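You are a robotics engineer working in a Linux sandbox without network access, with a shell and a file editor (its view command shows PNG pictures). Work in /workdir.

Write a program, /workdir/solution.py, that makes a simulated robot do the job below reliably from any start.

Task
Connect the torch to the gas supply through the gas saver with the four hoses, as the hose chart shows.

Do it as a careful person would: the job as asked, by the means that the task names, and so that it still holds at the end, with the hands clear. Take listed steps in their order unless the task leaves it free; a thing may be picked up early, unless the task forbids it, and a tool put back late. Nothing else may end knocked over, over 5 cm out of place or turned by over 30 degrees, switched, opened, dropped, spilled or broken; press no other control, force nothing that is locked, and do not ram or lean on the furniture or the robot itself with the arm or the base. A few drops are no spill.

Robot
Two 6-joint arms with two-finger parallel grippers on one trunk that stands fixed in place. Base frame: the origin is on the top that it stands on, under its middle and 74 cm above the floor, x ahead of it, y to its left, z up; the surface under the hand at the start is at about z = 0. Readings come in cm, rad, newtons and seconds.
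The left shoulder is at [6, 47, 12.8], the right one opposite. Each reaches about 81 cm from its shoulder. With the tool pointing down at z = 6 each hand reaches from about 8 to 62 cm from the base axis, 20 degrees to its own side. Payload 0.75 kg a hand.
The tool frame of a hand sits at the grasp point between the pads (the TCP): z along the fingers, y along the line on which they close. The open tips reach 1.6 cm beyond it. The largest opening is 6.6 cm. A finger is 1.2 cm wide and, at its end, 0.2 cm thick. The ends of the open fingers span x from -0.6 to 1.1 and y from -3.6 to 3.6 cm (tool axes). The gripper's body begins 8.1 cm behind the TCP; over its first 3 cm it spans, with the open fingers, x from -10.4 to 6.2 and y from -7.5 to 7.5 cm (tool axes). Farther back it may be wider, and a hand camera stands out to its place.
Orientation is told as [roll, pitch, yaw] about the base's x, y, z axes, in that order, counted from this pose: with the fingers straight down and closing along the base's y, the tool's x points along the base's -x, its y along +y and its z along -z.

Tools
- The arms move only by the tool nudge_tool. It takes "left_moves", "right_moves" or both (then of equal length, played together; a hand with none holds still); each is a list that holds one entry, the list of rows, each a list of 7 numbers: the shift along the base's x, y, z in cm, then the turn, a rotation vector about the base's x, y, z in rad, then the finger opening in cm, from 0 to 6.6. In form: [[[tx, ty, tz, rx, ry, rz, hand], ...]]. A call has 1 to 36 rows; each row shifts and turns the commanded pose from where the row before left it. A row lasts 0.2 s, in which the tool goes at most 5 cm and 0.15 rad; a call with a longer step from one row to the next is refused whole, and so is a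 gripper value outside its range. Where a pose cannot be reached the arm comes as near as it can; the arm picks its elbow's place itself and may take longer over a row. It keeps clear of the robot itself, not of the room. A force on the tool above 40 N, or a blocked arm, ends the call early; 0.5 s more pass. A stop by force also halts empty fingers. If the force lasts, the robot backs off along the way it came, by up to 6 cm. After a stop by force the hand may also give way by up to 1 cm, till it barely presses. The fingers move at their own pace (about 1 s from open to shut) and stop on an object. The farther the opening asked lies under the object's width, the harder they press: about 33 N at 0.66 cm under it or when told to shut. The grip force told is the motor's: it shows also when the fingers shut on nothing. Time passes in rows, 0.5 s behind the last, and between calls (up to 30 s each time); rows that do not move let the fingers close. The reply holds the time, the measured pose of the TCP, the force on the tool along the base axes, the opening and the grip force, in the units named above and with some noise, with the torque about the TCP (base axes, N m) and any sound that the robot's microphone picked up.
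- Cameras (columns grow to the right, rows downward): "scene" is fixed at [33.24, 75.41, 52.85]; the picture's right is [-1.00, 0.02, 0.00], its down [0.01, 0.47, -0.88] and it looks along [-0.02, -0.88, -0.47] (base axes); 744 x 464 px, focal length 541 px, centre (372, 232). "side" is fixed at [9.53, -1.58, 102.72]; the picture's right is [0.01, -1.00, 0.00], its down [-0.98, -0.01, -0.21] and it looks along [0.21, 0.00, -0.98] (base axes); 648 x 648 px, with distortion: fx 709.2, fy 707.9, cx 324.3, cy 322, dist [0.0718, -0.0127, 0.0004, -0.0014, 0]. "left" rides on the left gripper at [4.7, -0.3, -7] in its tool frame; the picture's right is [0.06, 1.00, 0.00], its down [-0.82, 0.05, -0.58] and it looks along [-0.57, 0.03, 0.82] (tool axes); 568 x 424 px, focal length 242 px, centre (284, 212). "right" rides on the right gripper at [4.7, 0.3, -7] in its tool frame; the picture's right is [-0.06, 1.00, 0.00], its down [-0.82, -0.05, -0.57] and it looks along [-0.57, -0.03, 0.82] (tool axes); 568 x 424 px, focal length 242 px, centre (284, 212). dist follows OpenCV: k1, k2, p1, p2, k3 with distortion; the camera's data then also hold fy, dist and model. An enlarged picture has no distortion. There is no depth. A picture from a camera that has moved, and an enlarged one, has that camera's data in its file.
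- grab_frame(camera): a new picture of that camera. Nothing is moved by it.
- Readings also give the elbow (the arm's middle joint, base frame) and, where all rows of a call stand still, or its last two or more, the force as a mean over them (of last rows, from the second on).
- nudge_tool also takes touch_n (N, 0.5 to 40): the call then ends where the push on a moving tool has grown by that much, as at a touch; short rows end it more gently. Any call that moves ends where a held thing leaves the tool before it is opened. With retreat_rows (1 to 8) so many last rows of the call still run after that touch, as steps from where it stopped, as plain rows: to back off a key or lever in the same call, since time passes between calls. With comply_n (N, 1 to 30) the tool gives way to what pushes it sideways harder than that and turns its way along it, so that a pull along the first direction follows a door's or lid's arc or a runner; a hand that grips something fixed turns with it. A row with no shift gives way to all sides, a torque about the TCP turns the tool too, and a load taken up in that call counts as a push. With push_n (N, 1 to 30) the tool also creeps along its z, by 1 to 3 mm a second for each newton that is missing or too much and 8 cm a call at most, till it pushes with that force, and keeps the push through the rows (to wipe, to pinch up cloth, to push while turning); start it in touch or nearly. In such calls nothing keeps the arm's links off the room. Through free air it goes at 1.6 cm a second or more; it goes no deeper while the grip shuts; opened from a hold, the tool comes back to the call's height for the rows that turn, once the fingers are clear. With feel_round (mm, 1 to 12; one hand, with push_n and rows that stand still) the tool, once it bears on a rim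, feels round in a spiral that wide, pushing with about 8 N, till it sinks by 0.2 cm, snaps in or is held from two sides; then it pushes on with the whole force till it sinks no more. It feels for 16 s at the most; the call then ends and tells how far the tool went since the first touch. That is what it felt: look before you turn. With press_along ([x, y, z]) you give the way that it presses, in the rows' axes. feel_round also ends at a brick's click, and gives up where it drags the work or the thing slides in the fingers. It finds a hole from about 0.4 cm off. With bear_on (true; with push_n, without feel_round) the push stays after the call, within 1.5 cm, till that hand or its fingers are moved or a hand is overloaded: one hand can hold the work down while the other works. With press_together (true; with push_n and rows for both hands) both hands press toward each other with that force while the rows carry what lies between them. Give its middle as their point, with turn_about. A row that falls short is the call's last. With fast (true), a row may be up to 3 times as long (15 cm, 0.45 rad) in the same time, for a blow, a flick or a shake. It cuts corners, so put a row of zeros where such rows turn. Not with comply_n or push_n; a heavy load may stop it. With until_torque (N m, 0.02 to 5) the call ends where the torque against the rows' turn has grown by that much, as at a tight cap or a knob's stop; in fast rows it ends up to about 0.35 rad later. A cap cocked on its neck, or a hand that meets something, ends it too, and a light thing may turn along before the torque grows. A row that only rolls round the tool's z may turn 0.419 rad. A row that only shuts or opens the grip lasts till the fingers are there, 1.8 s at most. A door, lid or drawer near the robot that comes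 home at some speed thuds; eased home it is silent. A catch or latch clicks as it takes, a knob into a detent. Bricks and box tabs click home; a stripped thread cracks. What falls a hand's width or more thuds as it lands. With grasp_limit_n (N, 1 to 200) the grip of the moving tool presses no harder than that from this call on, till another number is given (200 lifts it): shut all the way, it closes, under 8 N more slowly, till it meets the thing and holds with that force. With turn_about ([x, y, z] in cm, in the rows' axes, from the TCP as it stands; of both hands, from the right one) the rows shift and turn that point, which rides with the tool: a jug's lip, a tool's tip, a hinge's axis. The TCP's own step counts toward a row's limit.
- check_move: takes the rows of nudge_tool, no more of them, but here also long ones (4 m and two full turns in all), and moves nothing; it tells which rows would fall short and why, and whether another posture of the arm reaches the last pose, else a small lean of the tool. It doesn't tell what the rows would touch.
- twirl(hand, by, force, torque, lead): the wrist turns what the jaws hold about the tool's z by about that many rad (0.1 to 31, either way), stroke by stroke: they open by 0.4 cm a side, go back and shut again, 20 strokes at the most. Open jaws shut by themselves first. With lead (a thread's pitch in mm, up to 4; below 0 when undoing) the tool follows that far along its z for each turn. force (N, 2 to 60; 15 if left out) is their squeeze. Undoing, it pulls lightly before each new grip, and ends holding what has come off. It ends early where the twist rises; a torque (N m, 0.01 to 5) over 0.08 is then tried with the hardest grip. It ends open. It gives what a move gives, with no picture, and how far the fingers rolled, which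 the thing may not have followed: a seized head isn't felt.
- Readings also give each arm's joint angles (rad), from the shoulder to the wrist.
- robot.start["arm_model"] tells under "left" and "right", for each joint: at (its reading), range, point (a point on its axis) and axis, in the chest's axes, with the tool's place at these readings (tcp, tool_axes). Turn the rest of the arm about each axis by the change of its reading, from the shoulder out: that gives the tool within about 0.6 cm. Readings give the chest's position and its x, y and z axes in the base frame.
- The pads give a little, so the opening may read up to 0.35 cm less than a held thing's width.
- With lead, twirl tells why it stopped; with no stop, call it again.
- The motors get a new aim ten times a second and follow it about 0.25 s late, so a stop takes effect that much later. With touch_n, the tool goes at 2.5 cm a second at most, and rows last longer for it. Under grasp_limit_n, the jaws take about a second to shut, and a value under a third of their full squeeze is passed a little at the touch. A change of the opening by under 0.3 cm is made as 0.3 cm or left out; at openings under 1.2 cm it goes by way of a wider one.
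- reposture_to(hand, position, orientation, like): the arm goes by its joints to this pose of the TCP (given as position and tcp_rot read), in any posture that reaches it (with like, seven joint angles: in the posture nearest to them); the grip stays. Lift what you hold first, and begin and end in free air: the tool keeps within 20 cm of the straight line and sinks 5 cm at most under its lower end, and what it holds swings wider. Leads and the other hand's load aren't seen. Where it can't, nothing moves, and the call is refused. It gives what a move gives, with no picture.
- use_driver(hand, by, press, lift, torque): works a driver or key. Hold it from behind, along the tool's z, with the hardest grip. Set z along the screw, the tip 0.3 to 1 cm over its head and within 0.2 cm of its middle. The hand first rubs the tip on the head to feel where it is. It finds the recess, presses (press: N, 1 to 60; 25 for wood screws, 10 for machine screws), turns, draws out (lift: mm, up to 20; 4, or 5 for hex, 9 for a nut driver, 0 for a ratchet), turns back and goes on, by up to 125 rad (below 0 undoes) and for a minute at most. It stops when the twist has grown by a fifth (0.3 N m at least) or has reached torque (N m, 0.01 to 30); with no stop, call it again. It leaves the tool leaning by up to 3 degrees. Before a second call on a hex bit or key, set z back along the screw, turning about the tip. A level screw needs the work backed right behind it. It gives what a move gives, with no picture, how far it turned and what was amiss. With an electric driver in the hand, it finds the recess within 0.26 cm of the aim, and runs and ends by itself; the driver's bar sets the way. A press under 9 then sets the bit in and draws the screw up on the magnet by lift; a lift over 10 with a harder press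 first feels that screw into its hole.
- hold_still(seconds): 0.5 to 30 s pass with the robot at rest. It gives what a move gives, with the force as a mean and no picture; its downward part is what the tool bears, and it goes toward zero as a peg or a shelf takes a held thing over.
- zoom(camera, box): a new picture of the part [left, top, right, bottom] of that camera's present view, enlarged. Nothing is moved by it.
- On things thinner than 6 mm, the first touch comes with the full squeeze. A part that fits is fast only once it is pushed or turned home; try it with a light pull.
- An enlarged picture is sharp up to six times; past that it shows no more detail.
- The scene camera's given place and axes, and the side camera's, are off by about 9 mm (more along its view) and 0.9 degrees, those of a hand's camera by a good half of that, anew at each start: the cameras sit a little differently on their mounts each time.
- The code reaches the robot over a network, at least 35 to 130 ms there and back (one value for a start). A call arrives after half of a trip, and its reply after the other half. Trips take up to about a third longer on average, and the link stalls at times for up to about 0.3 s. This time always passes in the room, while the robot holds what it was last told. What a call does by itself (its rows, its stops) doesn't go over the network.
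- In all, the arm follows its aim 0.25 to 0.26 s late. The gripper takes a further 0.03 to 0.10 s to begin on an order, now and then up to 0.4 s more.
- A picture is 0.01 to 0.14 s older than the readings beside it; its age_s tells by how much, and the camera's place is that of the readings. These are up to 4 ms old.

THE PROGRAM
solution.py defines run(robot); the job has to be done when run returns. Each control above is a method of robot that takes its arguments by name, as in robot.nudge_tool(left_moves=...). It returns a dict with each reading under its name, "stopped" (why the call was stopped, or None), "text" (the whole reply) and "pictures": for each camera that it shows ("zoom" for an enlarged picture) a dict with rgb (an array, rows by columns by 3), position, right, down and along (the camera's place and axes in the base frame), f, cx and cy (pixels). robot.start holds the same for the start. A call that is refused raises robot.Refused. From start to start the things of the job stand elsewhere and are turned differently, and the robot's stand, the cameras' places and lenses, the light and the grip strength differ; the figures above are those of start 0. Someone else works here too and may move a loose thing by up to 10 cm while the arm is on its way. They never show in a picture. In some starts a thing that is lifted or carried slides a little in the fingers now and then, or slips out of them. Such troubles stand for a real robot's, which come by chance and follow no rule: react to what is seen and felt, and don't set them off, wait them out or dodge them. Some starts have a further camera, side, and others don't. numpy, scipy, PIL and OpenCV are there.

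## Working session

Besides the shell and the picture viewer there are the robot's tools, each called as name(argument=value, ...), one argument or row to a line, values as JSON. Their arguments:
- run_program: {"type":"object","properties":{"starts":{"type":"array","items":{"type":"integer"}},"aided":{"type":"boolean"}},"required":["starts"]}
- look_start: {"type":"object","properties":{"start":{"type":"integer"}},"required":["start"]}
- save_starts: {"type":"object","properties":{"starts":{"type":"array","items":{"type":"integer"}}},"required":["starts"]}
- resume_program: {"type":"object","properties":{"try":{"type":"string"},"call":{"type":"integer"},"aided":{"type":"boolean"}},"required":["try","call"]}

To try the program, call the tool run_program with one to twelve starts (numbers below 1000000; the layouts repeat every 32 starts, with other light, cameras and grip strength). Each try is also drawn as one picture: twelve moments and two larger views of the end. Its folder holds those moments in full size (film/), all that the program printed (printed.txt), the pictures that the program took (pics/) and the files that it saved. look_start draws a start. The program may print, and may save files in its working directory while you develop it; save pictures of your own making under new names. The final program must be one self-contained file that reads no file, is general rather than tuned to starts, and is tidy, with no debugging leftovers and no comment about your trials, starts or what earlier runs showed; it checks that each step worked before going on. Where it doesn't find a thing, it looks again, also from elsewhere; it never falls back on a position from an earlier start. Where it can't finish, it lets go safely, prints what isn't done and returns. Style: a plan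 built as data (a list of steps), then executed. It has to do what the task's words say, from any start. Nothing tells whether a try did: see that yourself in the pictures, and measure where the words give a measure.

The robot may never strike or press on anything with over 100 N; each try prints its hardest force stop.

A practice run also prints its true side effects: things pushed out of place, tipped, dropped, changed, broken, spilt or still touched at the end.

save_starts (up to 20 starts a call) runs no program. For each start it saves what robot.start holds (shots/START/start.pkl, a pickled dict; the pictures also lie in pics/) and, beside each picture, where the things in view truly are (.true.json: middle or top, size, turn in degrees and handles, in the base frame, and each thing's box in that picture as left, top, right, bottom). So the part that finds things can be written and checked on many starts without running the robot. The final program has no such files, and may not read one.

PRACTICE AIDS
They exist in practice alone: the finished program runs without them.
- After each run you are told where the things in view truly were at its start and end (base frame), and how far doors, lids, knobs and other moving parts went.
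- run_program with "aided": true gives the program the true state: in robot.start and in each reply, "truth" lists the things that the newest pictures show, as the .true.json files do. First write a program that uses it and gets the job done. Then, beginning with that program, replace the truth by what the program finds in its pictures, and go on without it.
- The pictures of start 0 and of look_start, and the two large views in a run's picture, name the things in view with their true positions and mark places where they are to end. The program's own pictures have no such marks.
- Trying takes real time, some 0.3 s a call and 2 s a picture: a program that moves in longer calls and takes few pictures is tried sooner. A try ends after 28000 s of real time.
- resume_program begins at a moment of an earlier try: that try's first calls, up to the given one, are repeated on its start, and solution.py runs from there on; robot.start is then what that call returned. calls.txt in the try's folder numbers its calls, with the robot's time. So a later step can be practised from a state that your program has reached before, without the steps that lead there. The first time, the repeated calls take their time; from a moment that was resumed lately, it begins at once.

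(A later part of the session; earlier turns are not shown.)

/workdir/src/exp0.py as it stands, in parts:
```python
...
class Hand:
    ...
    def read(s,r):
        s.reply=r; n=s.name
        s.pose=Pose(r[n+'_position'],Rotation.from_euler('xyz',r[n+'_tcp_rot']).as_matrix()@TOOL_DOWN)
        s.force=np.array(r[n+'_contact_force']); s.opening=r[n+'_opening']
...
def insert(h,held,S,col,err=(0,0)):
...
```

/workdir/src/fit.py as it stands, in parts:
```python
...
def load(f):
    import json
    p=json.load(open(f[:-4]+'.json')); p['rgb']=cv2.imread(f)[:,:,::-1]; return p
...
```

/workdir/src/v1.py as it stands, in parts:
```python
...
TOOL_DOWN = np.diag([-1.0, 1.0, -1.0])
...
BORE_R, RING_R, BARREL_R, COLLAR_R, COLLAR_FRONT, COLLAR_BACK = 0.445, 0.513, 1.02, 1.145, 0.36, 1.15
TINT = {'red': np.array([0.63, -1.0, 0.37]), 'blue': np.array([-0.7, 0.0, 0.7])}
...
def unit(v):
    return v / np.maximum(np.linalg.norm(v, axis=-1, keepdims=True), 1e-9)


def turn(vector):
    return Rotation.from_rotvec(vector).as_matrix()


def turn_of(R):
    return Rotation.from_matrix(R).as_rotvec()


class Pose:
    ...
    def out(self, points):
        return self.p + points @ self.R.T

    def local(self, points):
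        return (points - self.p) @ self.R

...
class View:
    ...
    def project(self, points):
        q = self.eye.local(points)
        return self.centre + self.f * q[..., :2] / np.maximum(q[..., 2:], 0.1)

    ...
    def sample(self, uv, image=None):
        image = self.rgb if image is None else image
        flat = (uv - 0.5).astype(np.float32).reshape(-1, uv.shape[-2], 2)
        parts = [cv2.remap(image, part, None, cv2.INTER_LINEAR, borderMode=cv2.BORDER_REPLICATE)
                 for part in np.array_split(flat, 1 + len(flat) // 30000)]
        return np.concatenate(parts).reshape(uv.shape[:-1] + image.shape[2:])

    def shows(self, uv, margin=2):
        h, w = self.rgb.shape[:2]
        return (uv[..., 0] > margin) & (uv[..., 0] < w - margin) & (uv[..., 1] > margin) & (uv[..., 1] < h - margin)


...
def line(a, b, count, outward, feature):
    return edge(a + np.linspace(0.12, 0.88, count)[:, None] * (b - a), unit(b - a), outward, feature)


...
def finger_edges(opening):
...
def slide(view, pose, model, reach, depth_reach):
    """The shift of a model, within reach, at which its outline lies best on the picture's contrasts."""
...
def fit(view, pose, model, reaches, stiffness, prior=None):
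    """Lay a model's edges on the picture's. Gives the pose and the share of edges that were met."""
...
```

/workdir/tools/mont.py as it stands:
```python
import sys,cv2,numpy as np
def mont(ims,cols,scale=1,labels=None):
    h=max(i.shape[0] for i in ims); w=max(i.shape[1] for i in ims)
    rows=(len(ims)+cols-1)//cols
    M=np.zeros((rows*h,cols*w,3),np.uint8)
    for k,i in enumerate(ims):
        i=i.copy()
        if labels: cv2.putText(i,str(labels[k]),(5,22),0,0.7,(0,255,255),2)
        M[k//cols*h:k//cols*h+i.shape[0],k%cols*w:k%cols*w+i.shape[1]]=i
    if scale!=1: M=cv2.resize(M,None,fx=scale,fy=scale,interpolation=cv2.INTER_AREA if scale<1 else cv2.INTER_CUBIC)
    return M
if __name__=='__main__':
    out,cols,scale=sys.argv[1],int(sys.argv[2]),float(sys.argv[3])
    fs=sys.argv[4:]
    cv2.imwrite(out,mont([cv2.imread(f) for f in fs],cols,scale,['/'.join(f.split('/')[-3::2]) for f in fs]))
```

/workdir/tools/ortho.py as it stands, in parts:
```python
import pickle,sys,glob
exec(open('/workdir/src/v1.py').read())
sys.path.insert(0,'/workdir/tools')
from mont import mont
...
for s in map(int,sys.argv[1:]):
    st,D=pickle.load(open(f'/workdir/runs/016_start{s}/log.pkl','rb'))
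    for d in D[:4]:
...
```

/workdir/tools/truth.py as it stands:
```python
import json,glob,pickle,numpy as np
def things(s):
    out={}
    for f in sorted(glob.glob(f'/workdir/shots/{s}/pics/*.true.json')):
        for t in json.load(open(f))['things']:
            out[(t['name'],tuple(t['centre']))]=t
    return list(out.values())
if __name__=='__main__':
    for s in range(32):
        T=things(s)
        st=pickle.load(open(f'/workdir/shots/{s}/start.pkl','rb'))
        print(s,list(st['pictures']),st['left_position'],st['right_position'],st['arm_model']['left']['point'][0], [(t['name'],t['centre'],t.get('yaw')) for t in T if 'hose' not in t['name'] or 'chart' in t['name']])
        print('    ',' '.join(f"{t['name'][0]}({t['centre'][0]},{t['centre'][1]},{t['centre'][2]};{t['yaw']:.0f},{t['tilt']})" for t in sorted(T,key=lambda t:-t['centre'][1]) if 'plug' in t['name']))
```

View /workdir/v/a.jpg

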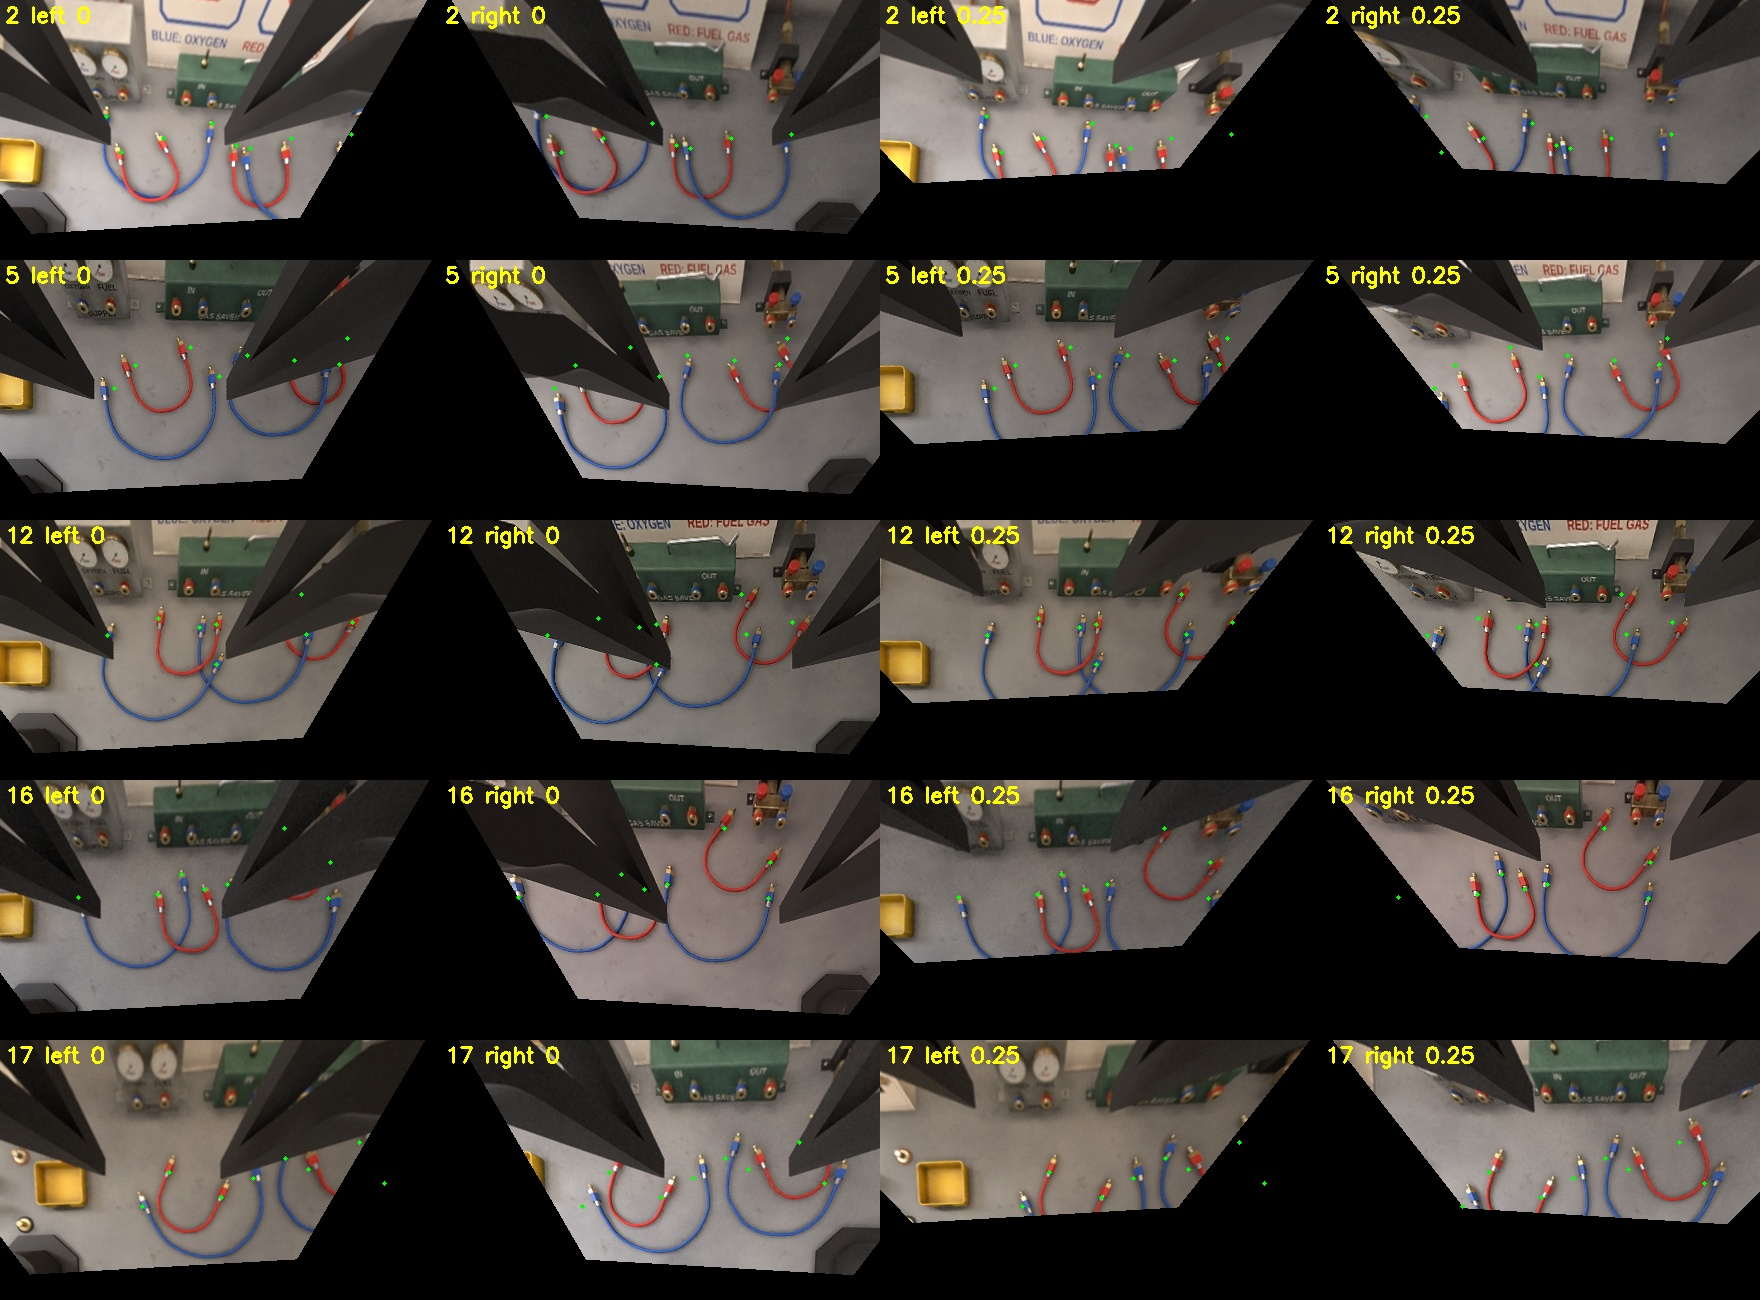

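```bash
cd /workdir; cat > src/find.py <<'E'


def paints(rgb):
    """How red, blue, brassy and dark each pixel is, from 0 to 1."""
    r, g, b = np.moveaxis(cv2.GaussianBlur(rgb, (0, 0), 0.6), 2, 0)
    red = np.clip(((r - np.maximum(g, b)) / (r + 20) - 0.25) / 0.15, 0, 1)
    blue = np.clip(((b - np.maximum(r, g)) / (b + 20) - 0.12) / 0.12, 0, 1)
    brass = np.clip(((np.minimum(r, g) - b) / (g + 20) - 0.1) / 0.12, 0, 1) * (1 - red)
    return {'red': red, 'blue': blue, 'brass': brass, 'light': (r + g + b) / 3}


def patch(xs, ys, zs):
    return np.stack(np.meshgrid(xs, ys, zs), -1).reshape(-1, 3)


def arc(x, radius, angles):
    return np.stack([x + 0 * angles, radius * np.sin(angles), radius * np.cos(angles)], 1)


def plug_likeness(mean, colour):
    flanks = [mean(colour, patch([-0.6, 0, 0.6], [y], [0])) for y in (-0.7, 0.7)]
    body = np.minimum(*flanks) * mean(colour, patch([-0.6, 0, 0.6], [-0.3, 0.3], [0.6]))
    nut = patch([1.35, 1.7], [-0.6, 0, 0.6], [0.7])
    beside = mean(colour, patch([-0.6, 0, 0.6], [-1.5, 1.5], [0]))
    ferrule = mean(colour, patch([-1.6, -1.9], [-0.3, 0.3], [0.4]))
    hose = mean(colour, patch([-2.9, -3.4, -3.9], [-0.2, 0, 0.2], [0]))
    nipple = mean('brass', patch([2.7, 3.0], [-0.1, 0.1], [0.2]))
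    return body * np.sqrt(mean('brass', nut)) * (1 - 0.4 * beside) * (1 - 0.4 * ferrule) * (0.45 + 0.4 * hose + 0.15 * nipple)


def socket_likeness(mean, colour):
    round_about = np.arange(12) * np.pi / 6
    collar = mean(colour, arc(0.75, COLLAR_R, np.linspace(-1.1, 1.1, 7)))
    face = arc(0, 0.75, round_about)
    contrast = 1 - mean('light', arc(0, 0.2, round_about[::3])) / (mean('light', face) + 1)
    return collar * mean('brass', face) * np.clip(contrast / 0.35, 0, 1)


def search(view, likeness, colour, middle, reach, headings, anchor):
    """Places near middle, at its height, where the picture is like the thing: (likeness, pose), best first."""
    steps = [np.arange(-r, r + 0.01, 0.2) for r in reach]
    places = middle + patch(*steps, [0])
    uv = view.project(places + anchor)
    places = places[view.shows(uv) & (view.sample(uv[:, None], view.paints[colour])[:, 0] > 0.6)]
    if not len(places):
        return []
    scores = []
    for heading in headings:
        def mean(paint, points):
            return view.sample(view.project(places[:, None] + points @ turn(Z * heading).T), view.paints[paint]).mean(1)
        scores.append(likeness(mean, colour))
    scores, found = np.array(scores), []
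    while scores.max() > 0.15:
        h, k = np.unravel_index(scores.argmax(), scores.shape)
        near = np.linalg.norm(places - places[k], axis=1) < 1.8
        weight = np.maximum(scores - 0.85 * scores[h, k], 0) * near
        heading = np.angle(weight.sum(1) @ np.exp(1j * headings))
        found.append((scores[h, k], Pose(weight.sum(0) @ places / weight.sum(), turn(Z * heading))))
        scores[:, near] = 0
    return found
E
cat > tools/t1.py <<'E'
import pickle,sys,glob,time
exec(open('/workdir/src/v1.py').read()+open('/workdir/src/find.py').read())
sys.path.insert(0,'/workdir/tools')
from mont import mont
from truth import things
np.set_printoptions(precision=1,suppress=True,linewidth=200)
ims=[];lab=[]
for s in (2,3,5,9,12,16,17,18,24,25,30,31):
    st,D=pickle.load(open(f'/workdir/runs/016_start{s}/log.pkl','rb'))
    gain={}
    for d in D:
        v=View(d['pic']); n=d['hand']
        if n not in gain: m=np.median(v.rgb[:140].reshape(-1,3),0); gain[n]=130/m
        v.paints=paints((v.rgb*gain[n]).astype(np.float32))
        im=cv2.resize(v.rgb[:230,:,::-1].astype(np.uint8),None,fx=1.6,fy=1.6)
        t0=time.time()
        for c in TINT:
            if d['tilt'] in (0,0.25):
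              for sc,P in search(v,plug_likeness,c,np.array([35,0,0.87]),(30,55),np.arange(24)*np.pi/12,0.5*Z):
                a,b=(v.project(P.out(np.array([[0,0,0],[4,0,0]])))*1.6).astype(int)
                cv2.line(im,a,b,(0,255,0),1); cv2.putText(im,f'{sc*100:.0f}',a+[8,0],0,0.55,(0,255,255),2)
            else:
              for sc,P in search(v,socket_likeness,c,np.array([47,0,4.4]),(20,55),np.zeros(1),np.array([0.75,0,1.1])):
                a=(v.project(P.p)*1.6).astype(int)
                cv2.circle(im,a,2,(0,255,0),-1); cv2.putText(im,f'{sc*100:.0f}',a+[8,0],0,0.55,(0,255,255),2)
        if d['tilt']==float(sys.argv[1]) and n==sys.argv[2]: ims.append(im); lab.append(f"{s} {n} {d['tilt']} {time.time()-t0:.1f}s")
cv2.imwrite('/workdir/v/a.jpg',mont(ims,2,0.95,lab))
E
python tools/t1.py 0.25 right
```

```text
(no output)
```

View /workdir/v/a.jpg

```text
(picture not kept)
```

```bash
cd /workdir; sed -i 's/v.rgb\[:230/v.rgb[:170/' tools/t1.py; python tools/t1.py 0.5 right; cp v/a.jpg v/b.jpg;  python tools/t1.py 0.66 right
```

```text
Traceback (most recent call last):
  File "/workdir/tools/t1.py", line 27, in <module>
    cv2.imwrite('/workdir/v/a.jpg',mont(ims,2,0.95,lab))
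                                   ~~~~^^^^^^^^^^^^^^^^
  File "/workdir/tools/mont.py", line 3, in mont
    h=max(i.shape[0] for i in ims); w=max(i.shape[1] for i in ims)
ValueError: max() iterable argument is empty
```

View /workdir/v/b.jpg

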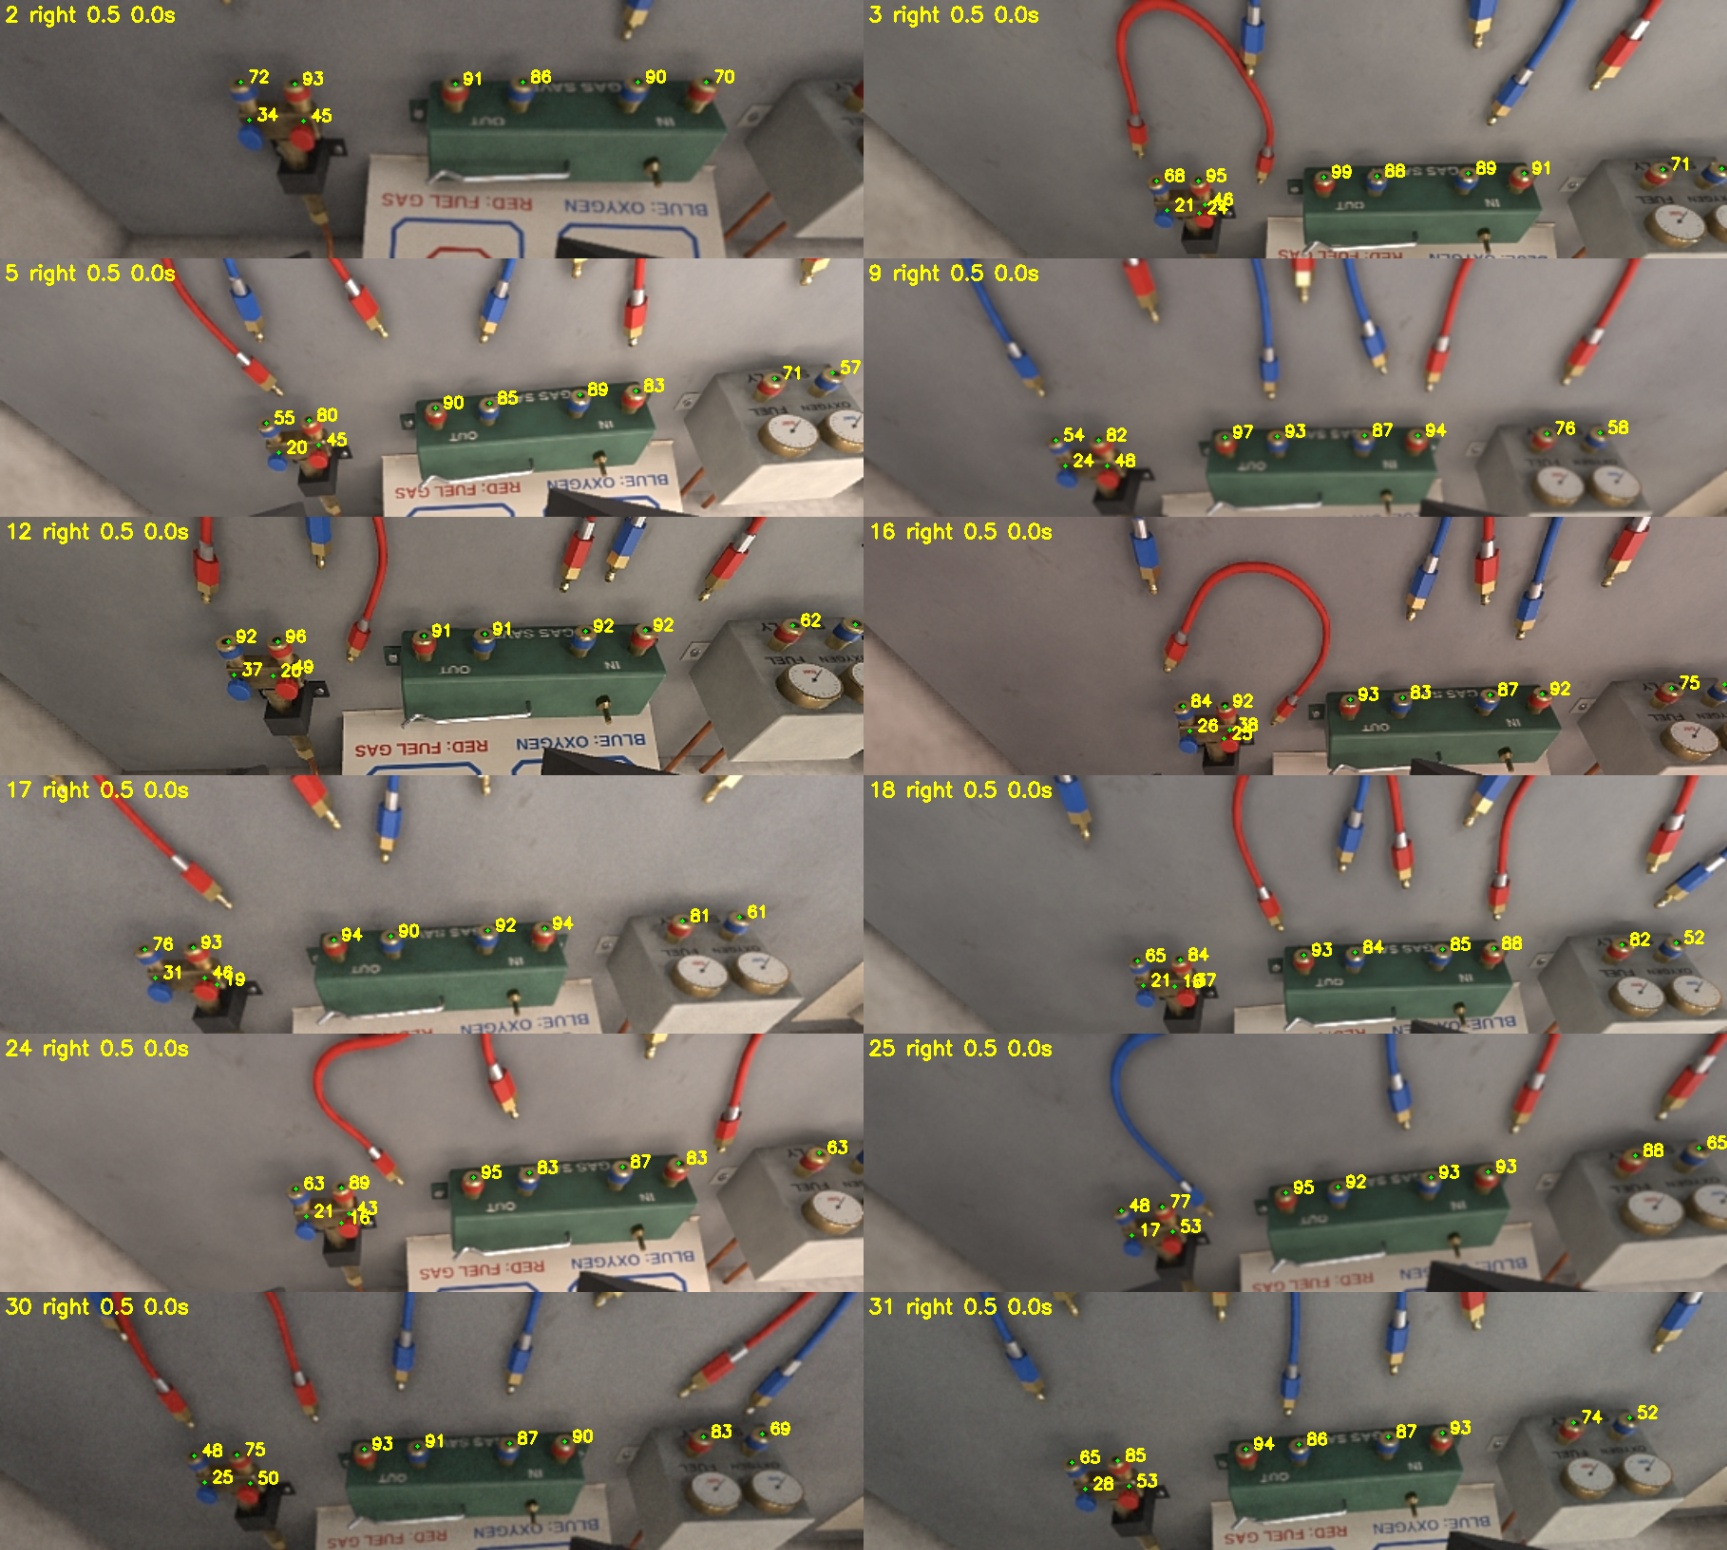

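View /workdir/v/a.jpg

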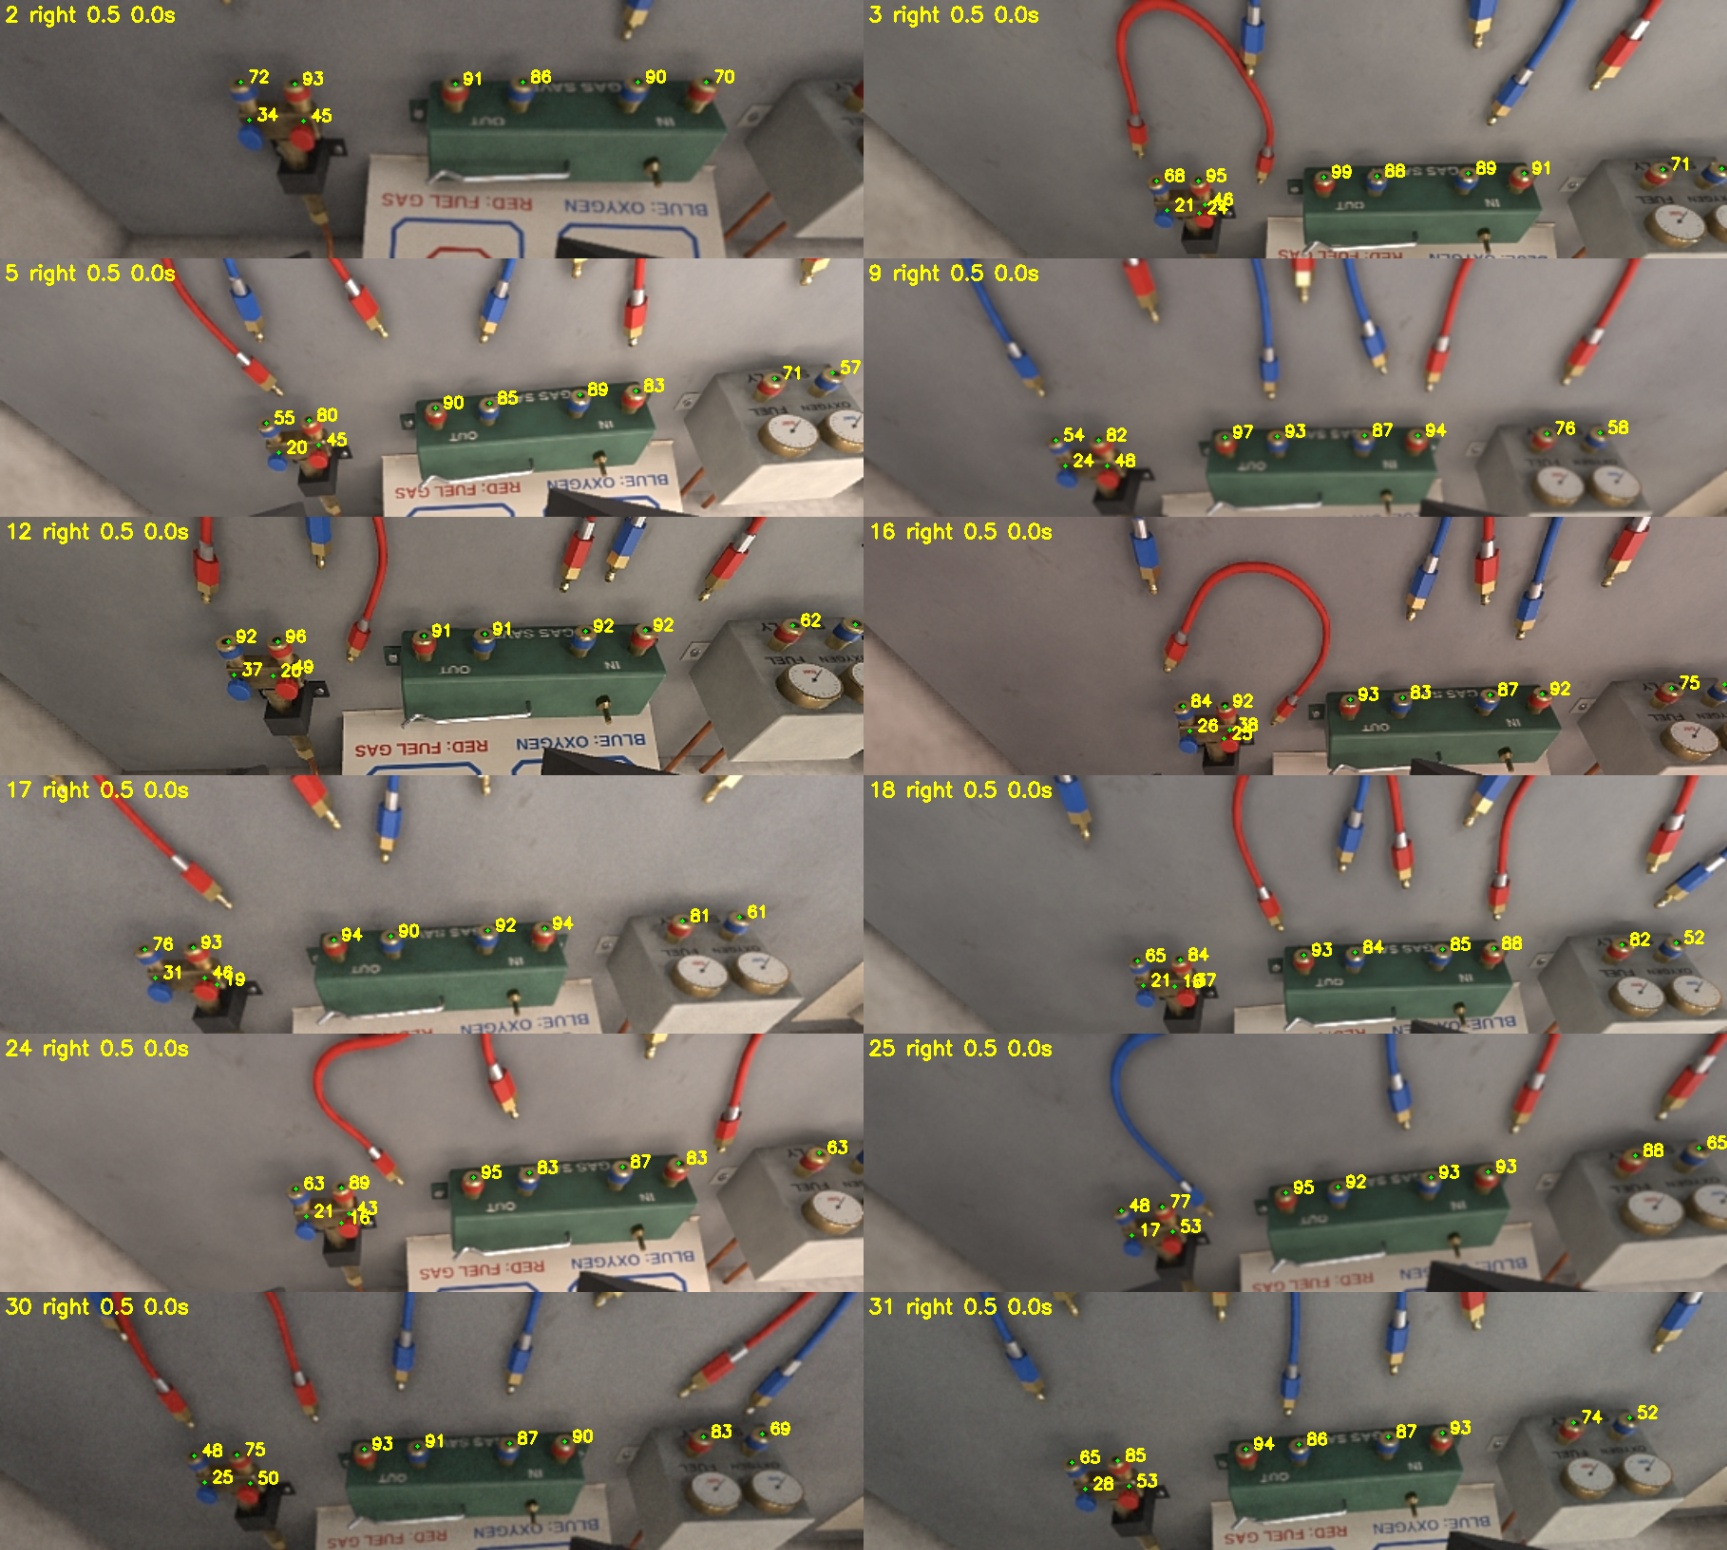

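```bash
cd /workdir; ls runs/006_start0/film runs/006_start0/pics | head -50; python - <<'E'
import cv2,glob,sys
sys.path.insert(0,'tools')
from mont import mont
fs=sorted(glob.glob('runs/006_start0/film/*'))
cv2.imwrite('v/a.jpg',mont([cv2.imread(f) for f in (fs[2],fs[3],fs[7],fs[-1])],2,1.2))
E
```

```text
runs/006_start0/film:
00_0s.png
01_6s.png
02_13s.png
03_19s.png
04_26s.png
05_32s.png
06_32s.png
07_39s.png
08_45s.png
09_50s.png
10_56s.png
11_56s.png

runs/006_start0/pics:
000_left.json
000_left.png
000_right.json
000_right.png
000_scene.json
000_scene.png
000_side.json
000_side.png
004_zoom.json
004_zoom.png
006_zoom.json
006_zoom.png
008_zoom.json
008_zoom.png
013_zoom.json
013_zoom.png
016_zoom.json
016_zoom.png
020_zoom.json
020_zoom.png
041_zoom.json
041_zoom.png
047_zoom.json
047_zoom.png
```

View /workdir/v/a.jpg

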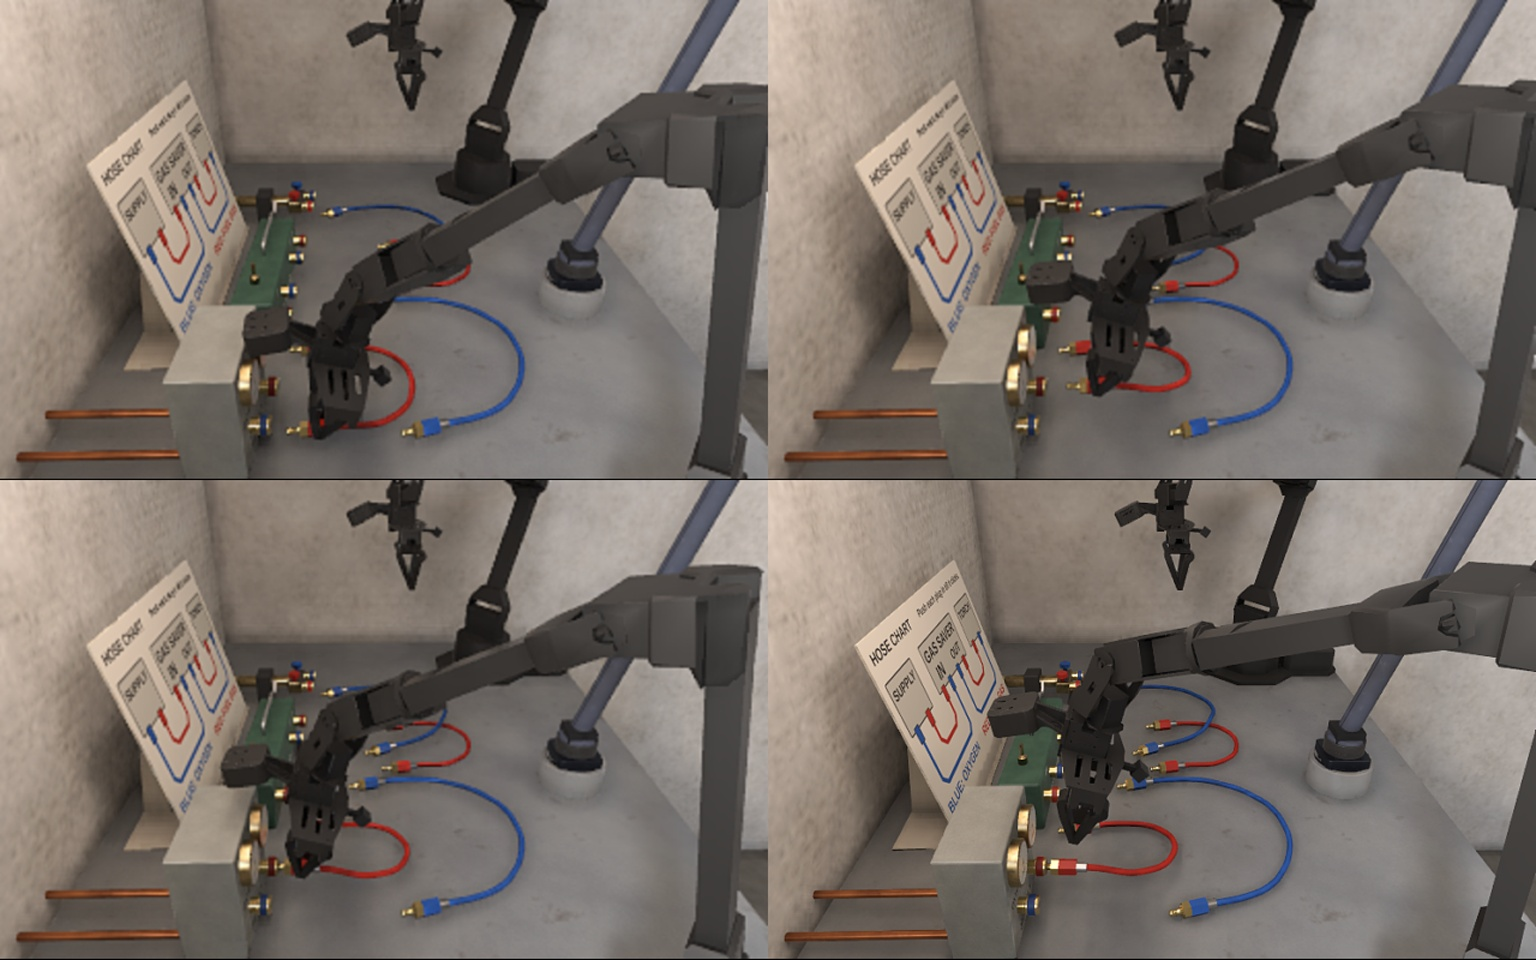

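```bash
cd /workdir; cat > tools/t2.py <<'E'
import pickle,sys,glob,time
exec(open('/workdir/src/v1.py').read()+open('/workdir/src/find.py').read())
sys.path.insert(0,'/workdir/tools')
from truth import things
np.set_printoptions(precision=2,suppress=True,linewidth=200)
for s in (2,3,5,9,12,16,17,18,24,25,30,31):
    st,D=pickle.load(open(f'/workdir/runs/016_start{s}/log.pkl','rb'))
    T=[(t['name'].split()[0],np.array(t['centre'])-0.55*np.array([np.cos(np.radians(t['yaw']+90)),np.sin(np.radians(t['yaw']+90)),0])) for t in things(s) if 'plug' in t['name']]
    for n in ('left','right'):
        V=[];offs=[]
        for d in [d for d in D if d['hand']==n]:
            v=View(d['pic']); r=d['read']
            if not V: gain=130/np.median(v.rgb[:140].reshape(-1,3),0)
            v.paints=paints((v.rgb*gain).astype(np.float32))
            pose=Pose(r[n+'_position'],Rotation.from_euler('xyz',r[n+'_tcp_rot']).as_matrix()@TOOL_DOWN)
            m=lambda e:finger_edges(r[n+'_opening'])
            P,g=fit(v,slide(v,pose,m,1.2,1.3),m,[5,3,3],[1,1,1,150,150,100]); offs.append(np.r_[pose.local(P.p),g])
            pr=[]
            for c in TINT:
                for sc,P in search(v,plug_likeness,c,np.array([35,0,0.87]),(30,55),np.arange(24)*np.pi/12,0.5*Z):
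                    t=min((t for t in T if t[0]==c),key=lambda t:np.linalg.norm(t[1]-P.p))[1]
                    if sc>0.55 and np.linalg.norm(t-P.p)<5: pr.append((P.p,t))
            V.append((v,np.array(pr)))
        offs=np.array(offs)
        v,pr=V[1]; R=Rotation.align_vectors(unit(pr[:,1]-v.eye.p),unit(pr[:,0]-v.eye.p))[0].as_matrix()
        out=[]
        for mode in (0,1):
            o=[]
            for u,p in V[:3]:
                if not len(p): o.append(np.nan); continue
                C=R if mode==0 else u.eye.R@v.eye.R.T@R@v.eye.R@u.eye.R.T
                d=(p[:,0]-u.eye.p)@C.T; q=u.eye.p+d*((0.87-u.eye.p[2])/d[:,2:])
                o.append(np.linalg.norm(q-p[:,1],axis=1).max())
            out.append(np.array(o))
        print(s,n[0],'rot',np.degrees(turn_of(R)).round(1),'base',out[0],'tool',out[1],'| off',np.median(offs,0),'ptp',np.ptp(offs,axis=0))
E
python tools/t2.py
```

```text
2 l rot [-2.8 -1.8  2.7] base [0.97 0.21  nan] tool [0.47 0.21  nan] | off [ 0.1  -0.33  0.19  0.96] ptp [0.04 0.04 0.07 0.06]
2 r rot [-3.1 -0.3  1.9] base [1.06 0.42  nan] tool [0.44 0.42  nan] | off [-0.09  0.18  0.57  0.93] ptp [0.05 0.03 0.06 0.19]
3 l rot [-1.8  2.1  1.4] base [0.66 0.24 0.58] tool [0.38 0.24 0.31] | off [-0.21  0.47  0.14  0.96] ptp [0.01 0.01 0.02 0.26]
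3 r rot [-2.5  0.3 -0.1] base [1.   0.48 0.28] tool [0.87 0.48 0.38] | off [-1.21  0.67  0.14  0.92] ptp [0.04 0.06 0.05 0.26]
5 l rot [-2.1 -0.6 -1.3] base [0.8  0.78 0.58] tool [0.74 0.78 0.48] | off [ 0.34  0.04 -1.    0.96] ptp [0.04 0.01 0.03 0.04]
5 r rot [ 1.  -3.3 -1. ] base [0.69 0.42 0.75] tool [0.42 0.42 0.45] | off [ 0.22 -0.1   0.73  0.95] ptp [0.07 0.04 0.08 0.07]
9 l rot [-0.3 -1.4 -2.6] base [0.92 0.13 0.6 ] tool [0.32 0.13 0.2 ] | off [-0.28 -0.38 -0.06  0.93] ptp [0.05 0.03 0.03 0.13]
9 r rot [-1.8  0.7  2. ] base [0.7  0.39 0.72] tool [0.34 0.39 0.38] | off [0.05 0.04 0.23 0.95] ptp [0.03 0.02 0.04 0.17]
12 l rot [0.4 0.6 0.3] base [0.41 0.41 0.39] tool [0.44 0.41 0.4 ] | off [-0.32 -0.46  0.31  0.95] ptp [0.07 0.06 0.07 0.17]
12 r rot [ 1.8 -1.1  1.9] base [0.82 0.98 0.58] tool [0.68 0.98 0.42] | off [ 0.52 -0.68 -0.41  0.83] ptp [0.12 0.04 0.08 0.19]
16 l rot [ 1.5 -2.  -0.7] base [0.67 0.56 1.03] tool [1.09 0.56 0.87] | off [-0.08 -0.08 -0.34  0.96] ptp [0.02 0.03 0.11 0.1 ]
16 r rot [-0.8  2.   1.2] base [0.65 0.44 0.65] tool [0.57 0.44 0.42] | off [-0.08 -0.33  0.38  0.97] ptp [0.03 0.02 0.04 0.21]
17 l rot [ 1.2  2.  -1.8] base [1.15 0.37 0.6 ] tool [0.59 0.37 0.39] | off [-0.39 -0.26  0.04  0.96] ptp [0.04 0.04 0.06 0.05]
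17 r rot [2.4 3.6 1.3] base [0.21 0.15 0.42] tool [0.33 0.15 0.15] | off [-0.12 -0.2  -0.58  0.98] ptp [0.06 0.   0.05 0.07]
18 l rot [-1.4 -1.4 -3.1] base [0.84 0.23 0.82] tool [0.45 0.23 0.39] | off [ 0.48  0.08 -0.11  0.96] ptp [0.04 0.08 0.05 0.35]
18 r rot [0.4 1.  1.6] base [0.58 0.84 1.21] tool [0.53 0.84 0.96] | off [-0.44 -0.12  0.85  0.98] ptp [0.04 0.03 0.05 0.17]
24 l rot [0.8 1.  0.7] base [0.84 0.4  0.39] tool [0.91 0.4  0.4 ] | off [ 0.6  -0.34 -0.76  0.9 ] ptp [0.07 0.03 0.11 0.31]
24 r rot [ 1.6 -2.9 -0. ] base [1.02 0.91 0.77] tool [1.03 0.91 0.76] | off [ 0.63 -0.03 -0.93  0.96] ptp [0.07 0.12 0.08 0.11]
25 l rot [ 3.6  2.9 -0.7] base [0.87 0.34 0.61] tool [0.51 0.34 0.27] | off [ 0.26 -0.41 -0.57  0.95] ptp [0.76 0.66 1.59 0.5 ]
25 r rot [-2.2 -1.8 -3.9] base [0.86 0.42 1.45] tool [0.48 0.42 0.56] | off [0.3  0.31 0.55 0.93] ptp [0.03 0.04 0.04 0.19]
30 l rot [ 2.  -0.3  1.9] base [0.1  0.22 0.41] tool [0.19 0.22 0.26] | off [-0.11 -0.22 -0.11  0.97] ptp [0.05 0.04 0.05 0.11]
30 r rot [-2.1 -2.1 -0.3] base [0.33 0.43 0.39] tool [0.29 0.43 0.47] | off [ 0.06  0.03 -0.26  0.98] ptp [0.03 0.01 0.02 0.12]
31 l rot [-1.9 -1.9  4.2] base [1.91 0.28 1.33] tool [0.51 0.28 0.4 ] | off [0.04 0.33 0.27 0.99] ptp [0.08 0.03 0.08 0.13]
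31 r rot [ 2.4 -2.1 -0.5] base [0.85 0.43 0.56] tool [0.67 0.43 0.36] | off [ 0.13  0.37 -0.25  0.91] ptp [0.2  0.16 0.47 0.3 ]
```

```bash
cd /workdir; cat runs/006_start0/pics/016_zoom.json; echo; cat runs/006_start0/pics/000_left.json; echo; grep -n "mean force\|feel\|went" -m5 runs/012_start0/printed.txt | cut -c1-200
```

```text
{"position": [30.78, 24.22, 10.26], "right": [-0.1035, 0.9944, -0.0241], "down": [0.5878, 0.0806, 0.805], "along": [0.8023, 0.0692, -0.5929], "f": 876.6, "cx": 329.6, "cy": 159.0, "age_s": 0.031}
{"position": [21.69, 11.3, 36.53], "right": [-0.0571, 0.9983, 0.0119], "down": [0.8193, 0.0401, 0.572], "along": [0.5705, 0.0423, -0.8202], "f": 242.1, "cx": 284.0, "cy": 212.0, "age_s": 0.046}
4:['the left tool went since the first touch: [0.62, 0.02, -0.03]', 'stopped in row 3 (left hand): it sank and bears again, or is held from two sides; the commanded pose is now the measured one'] stop
9:['the left tool went since the first touch: [1.02, 0.06, 0.0]', 'heard: snap', 'stopped in row 3 (left hand): it sank and bears again, or is held from two sides; the commanded pose is now the measur
15:['the left tool went since the first touch: [0.23, 0.21, 0.12]'] None
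```

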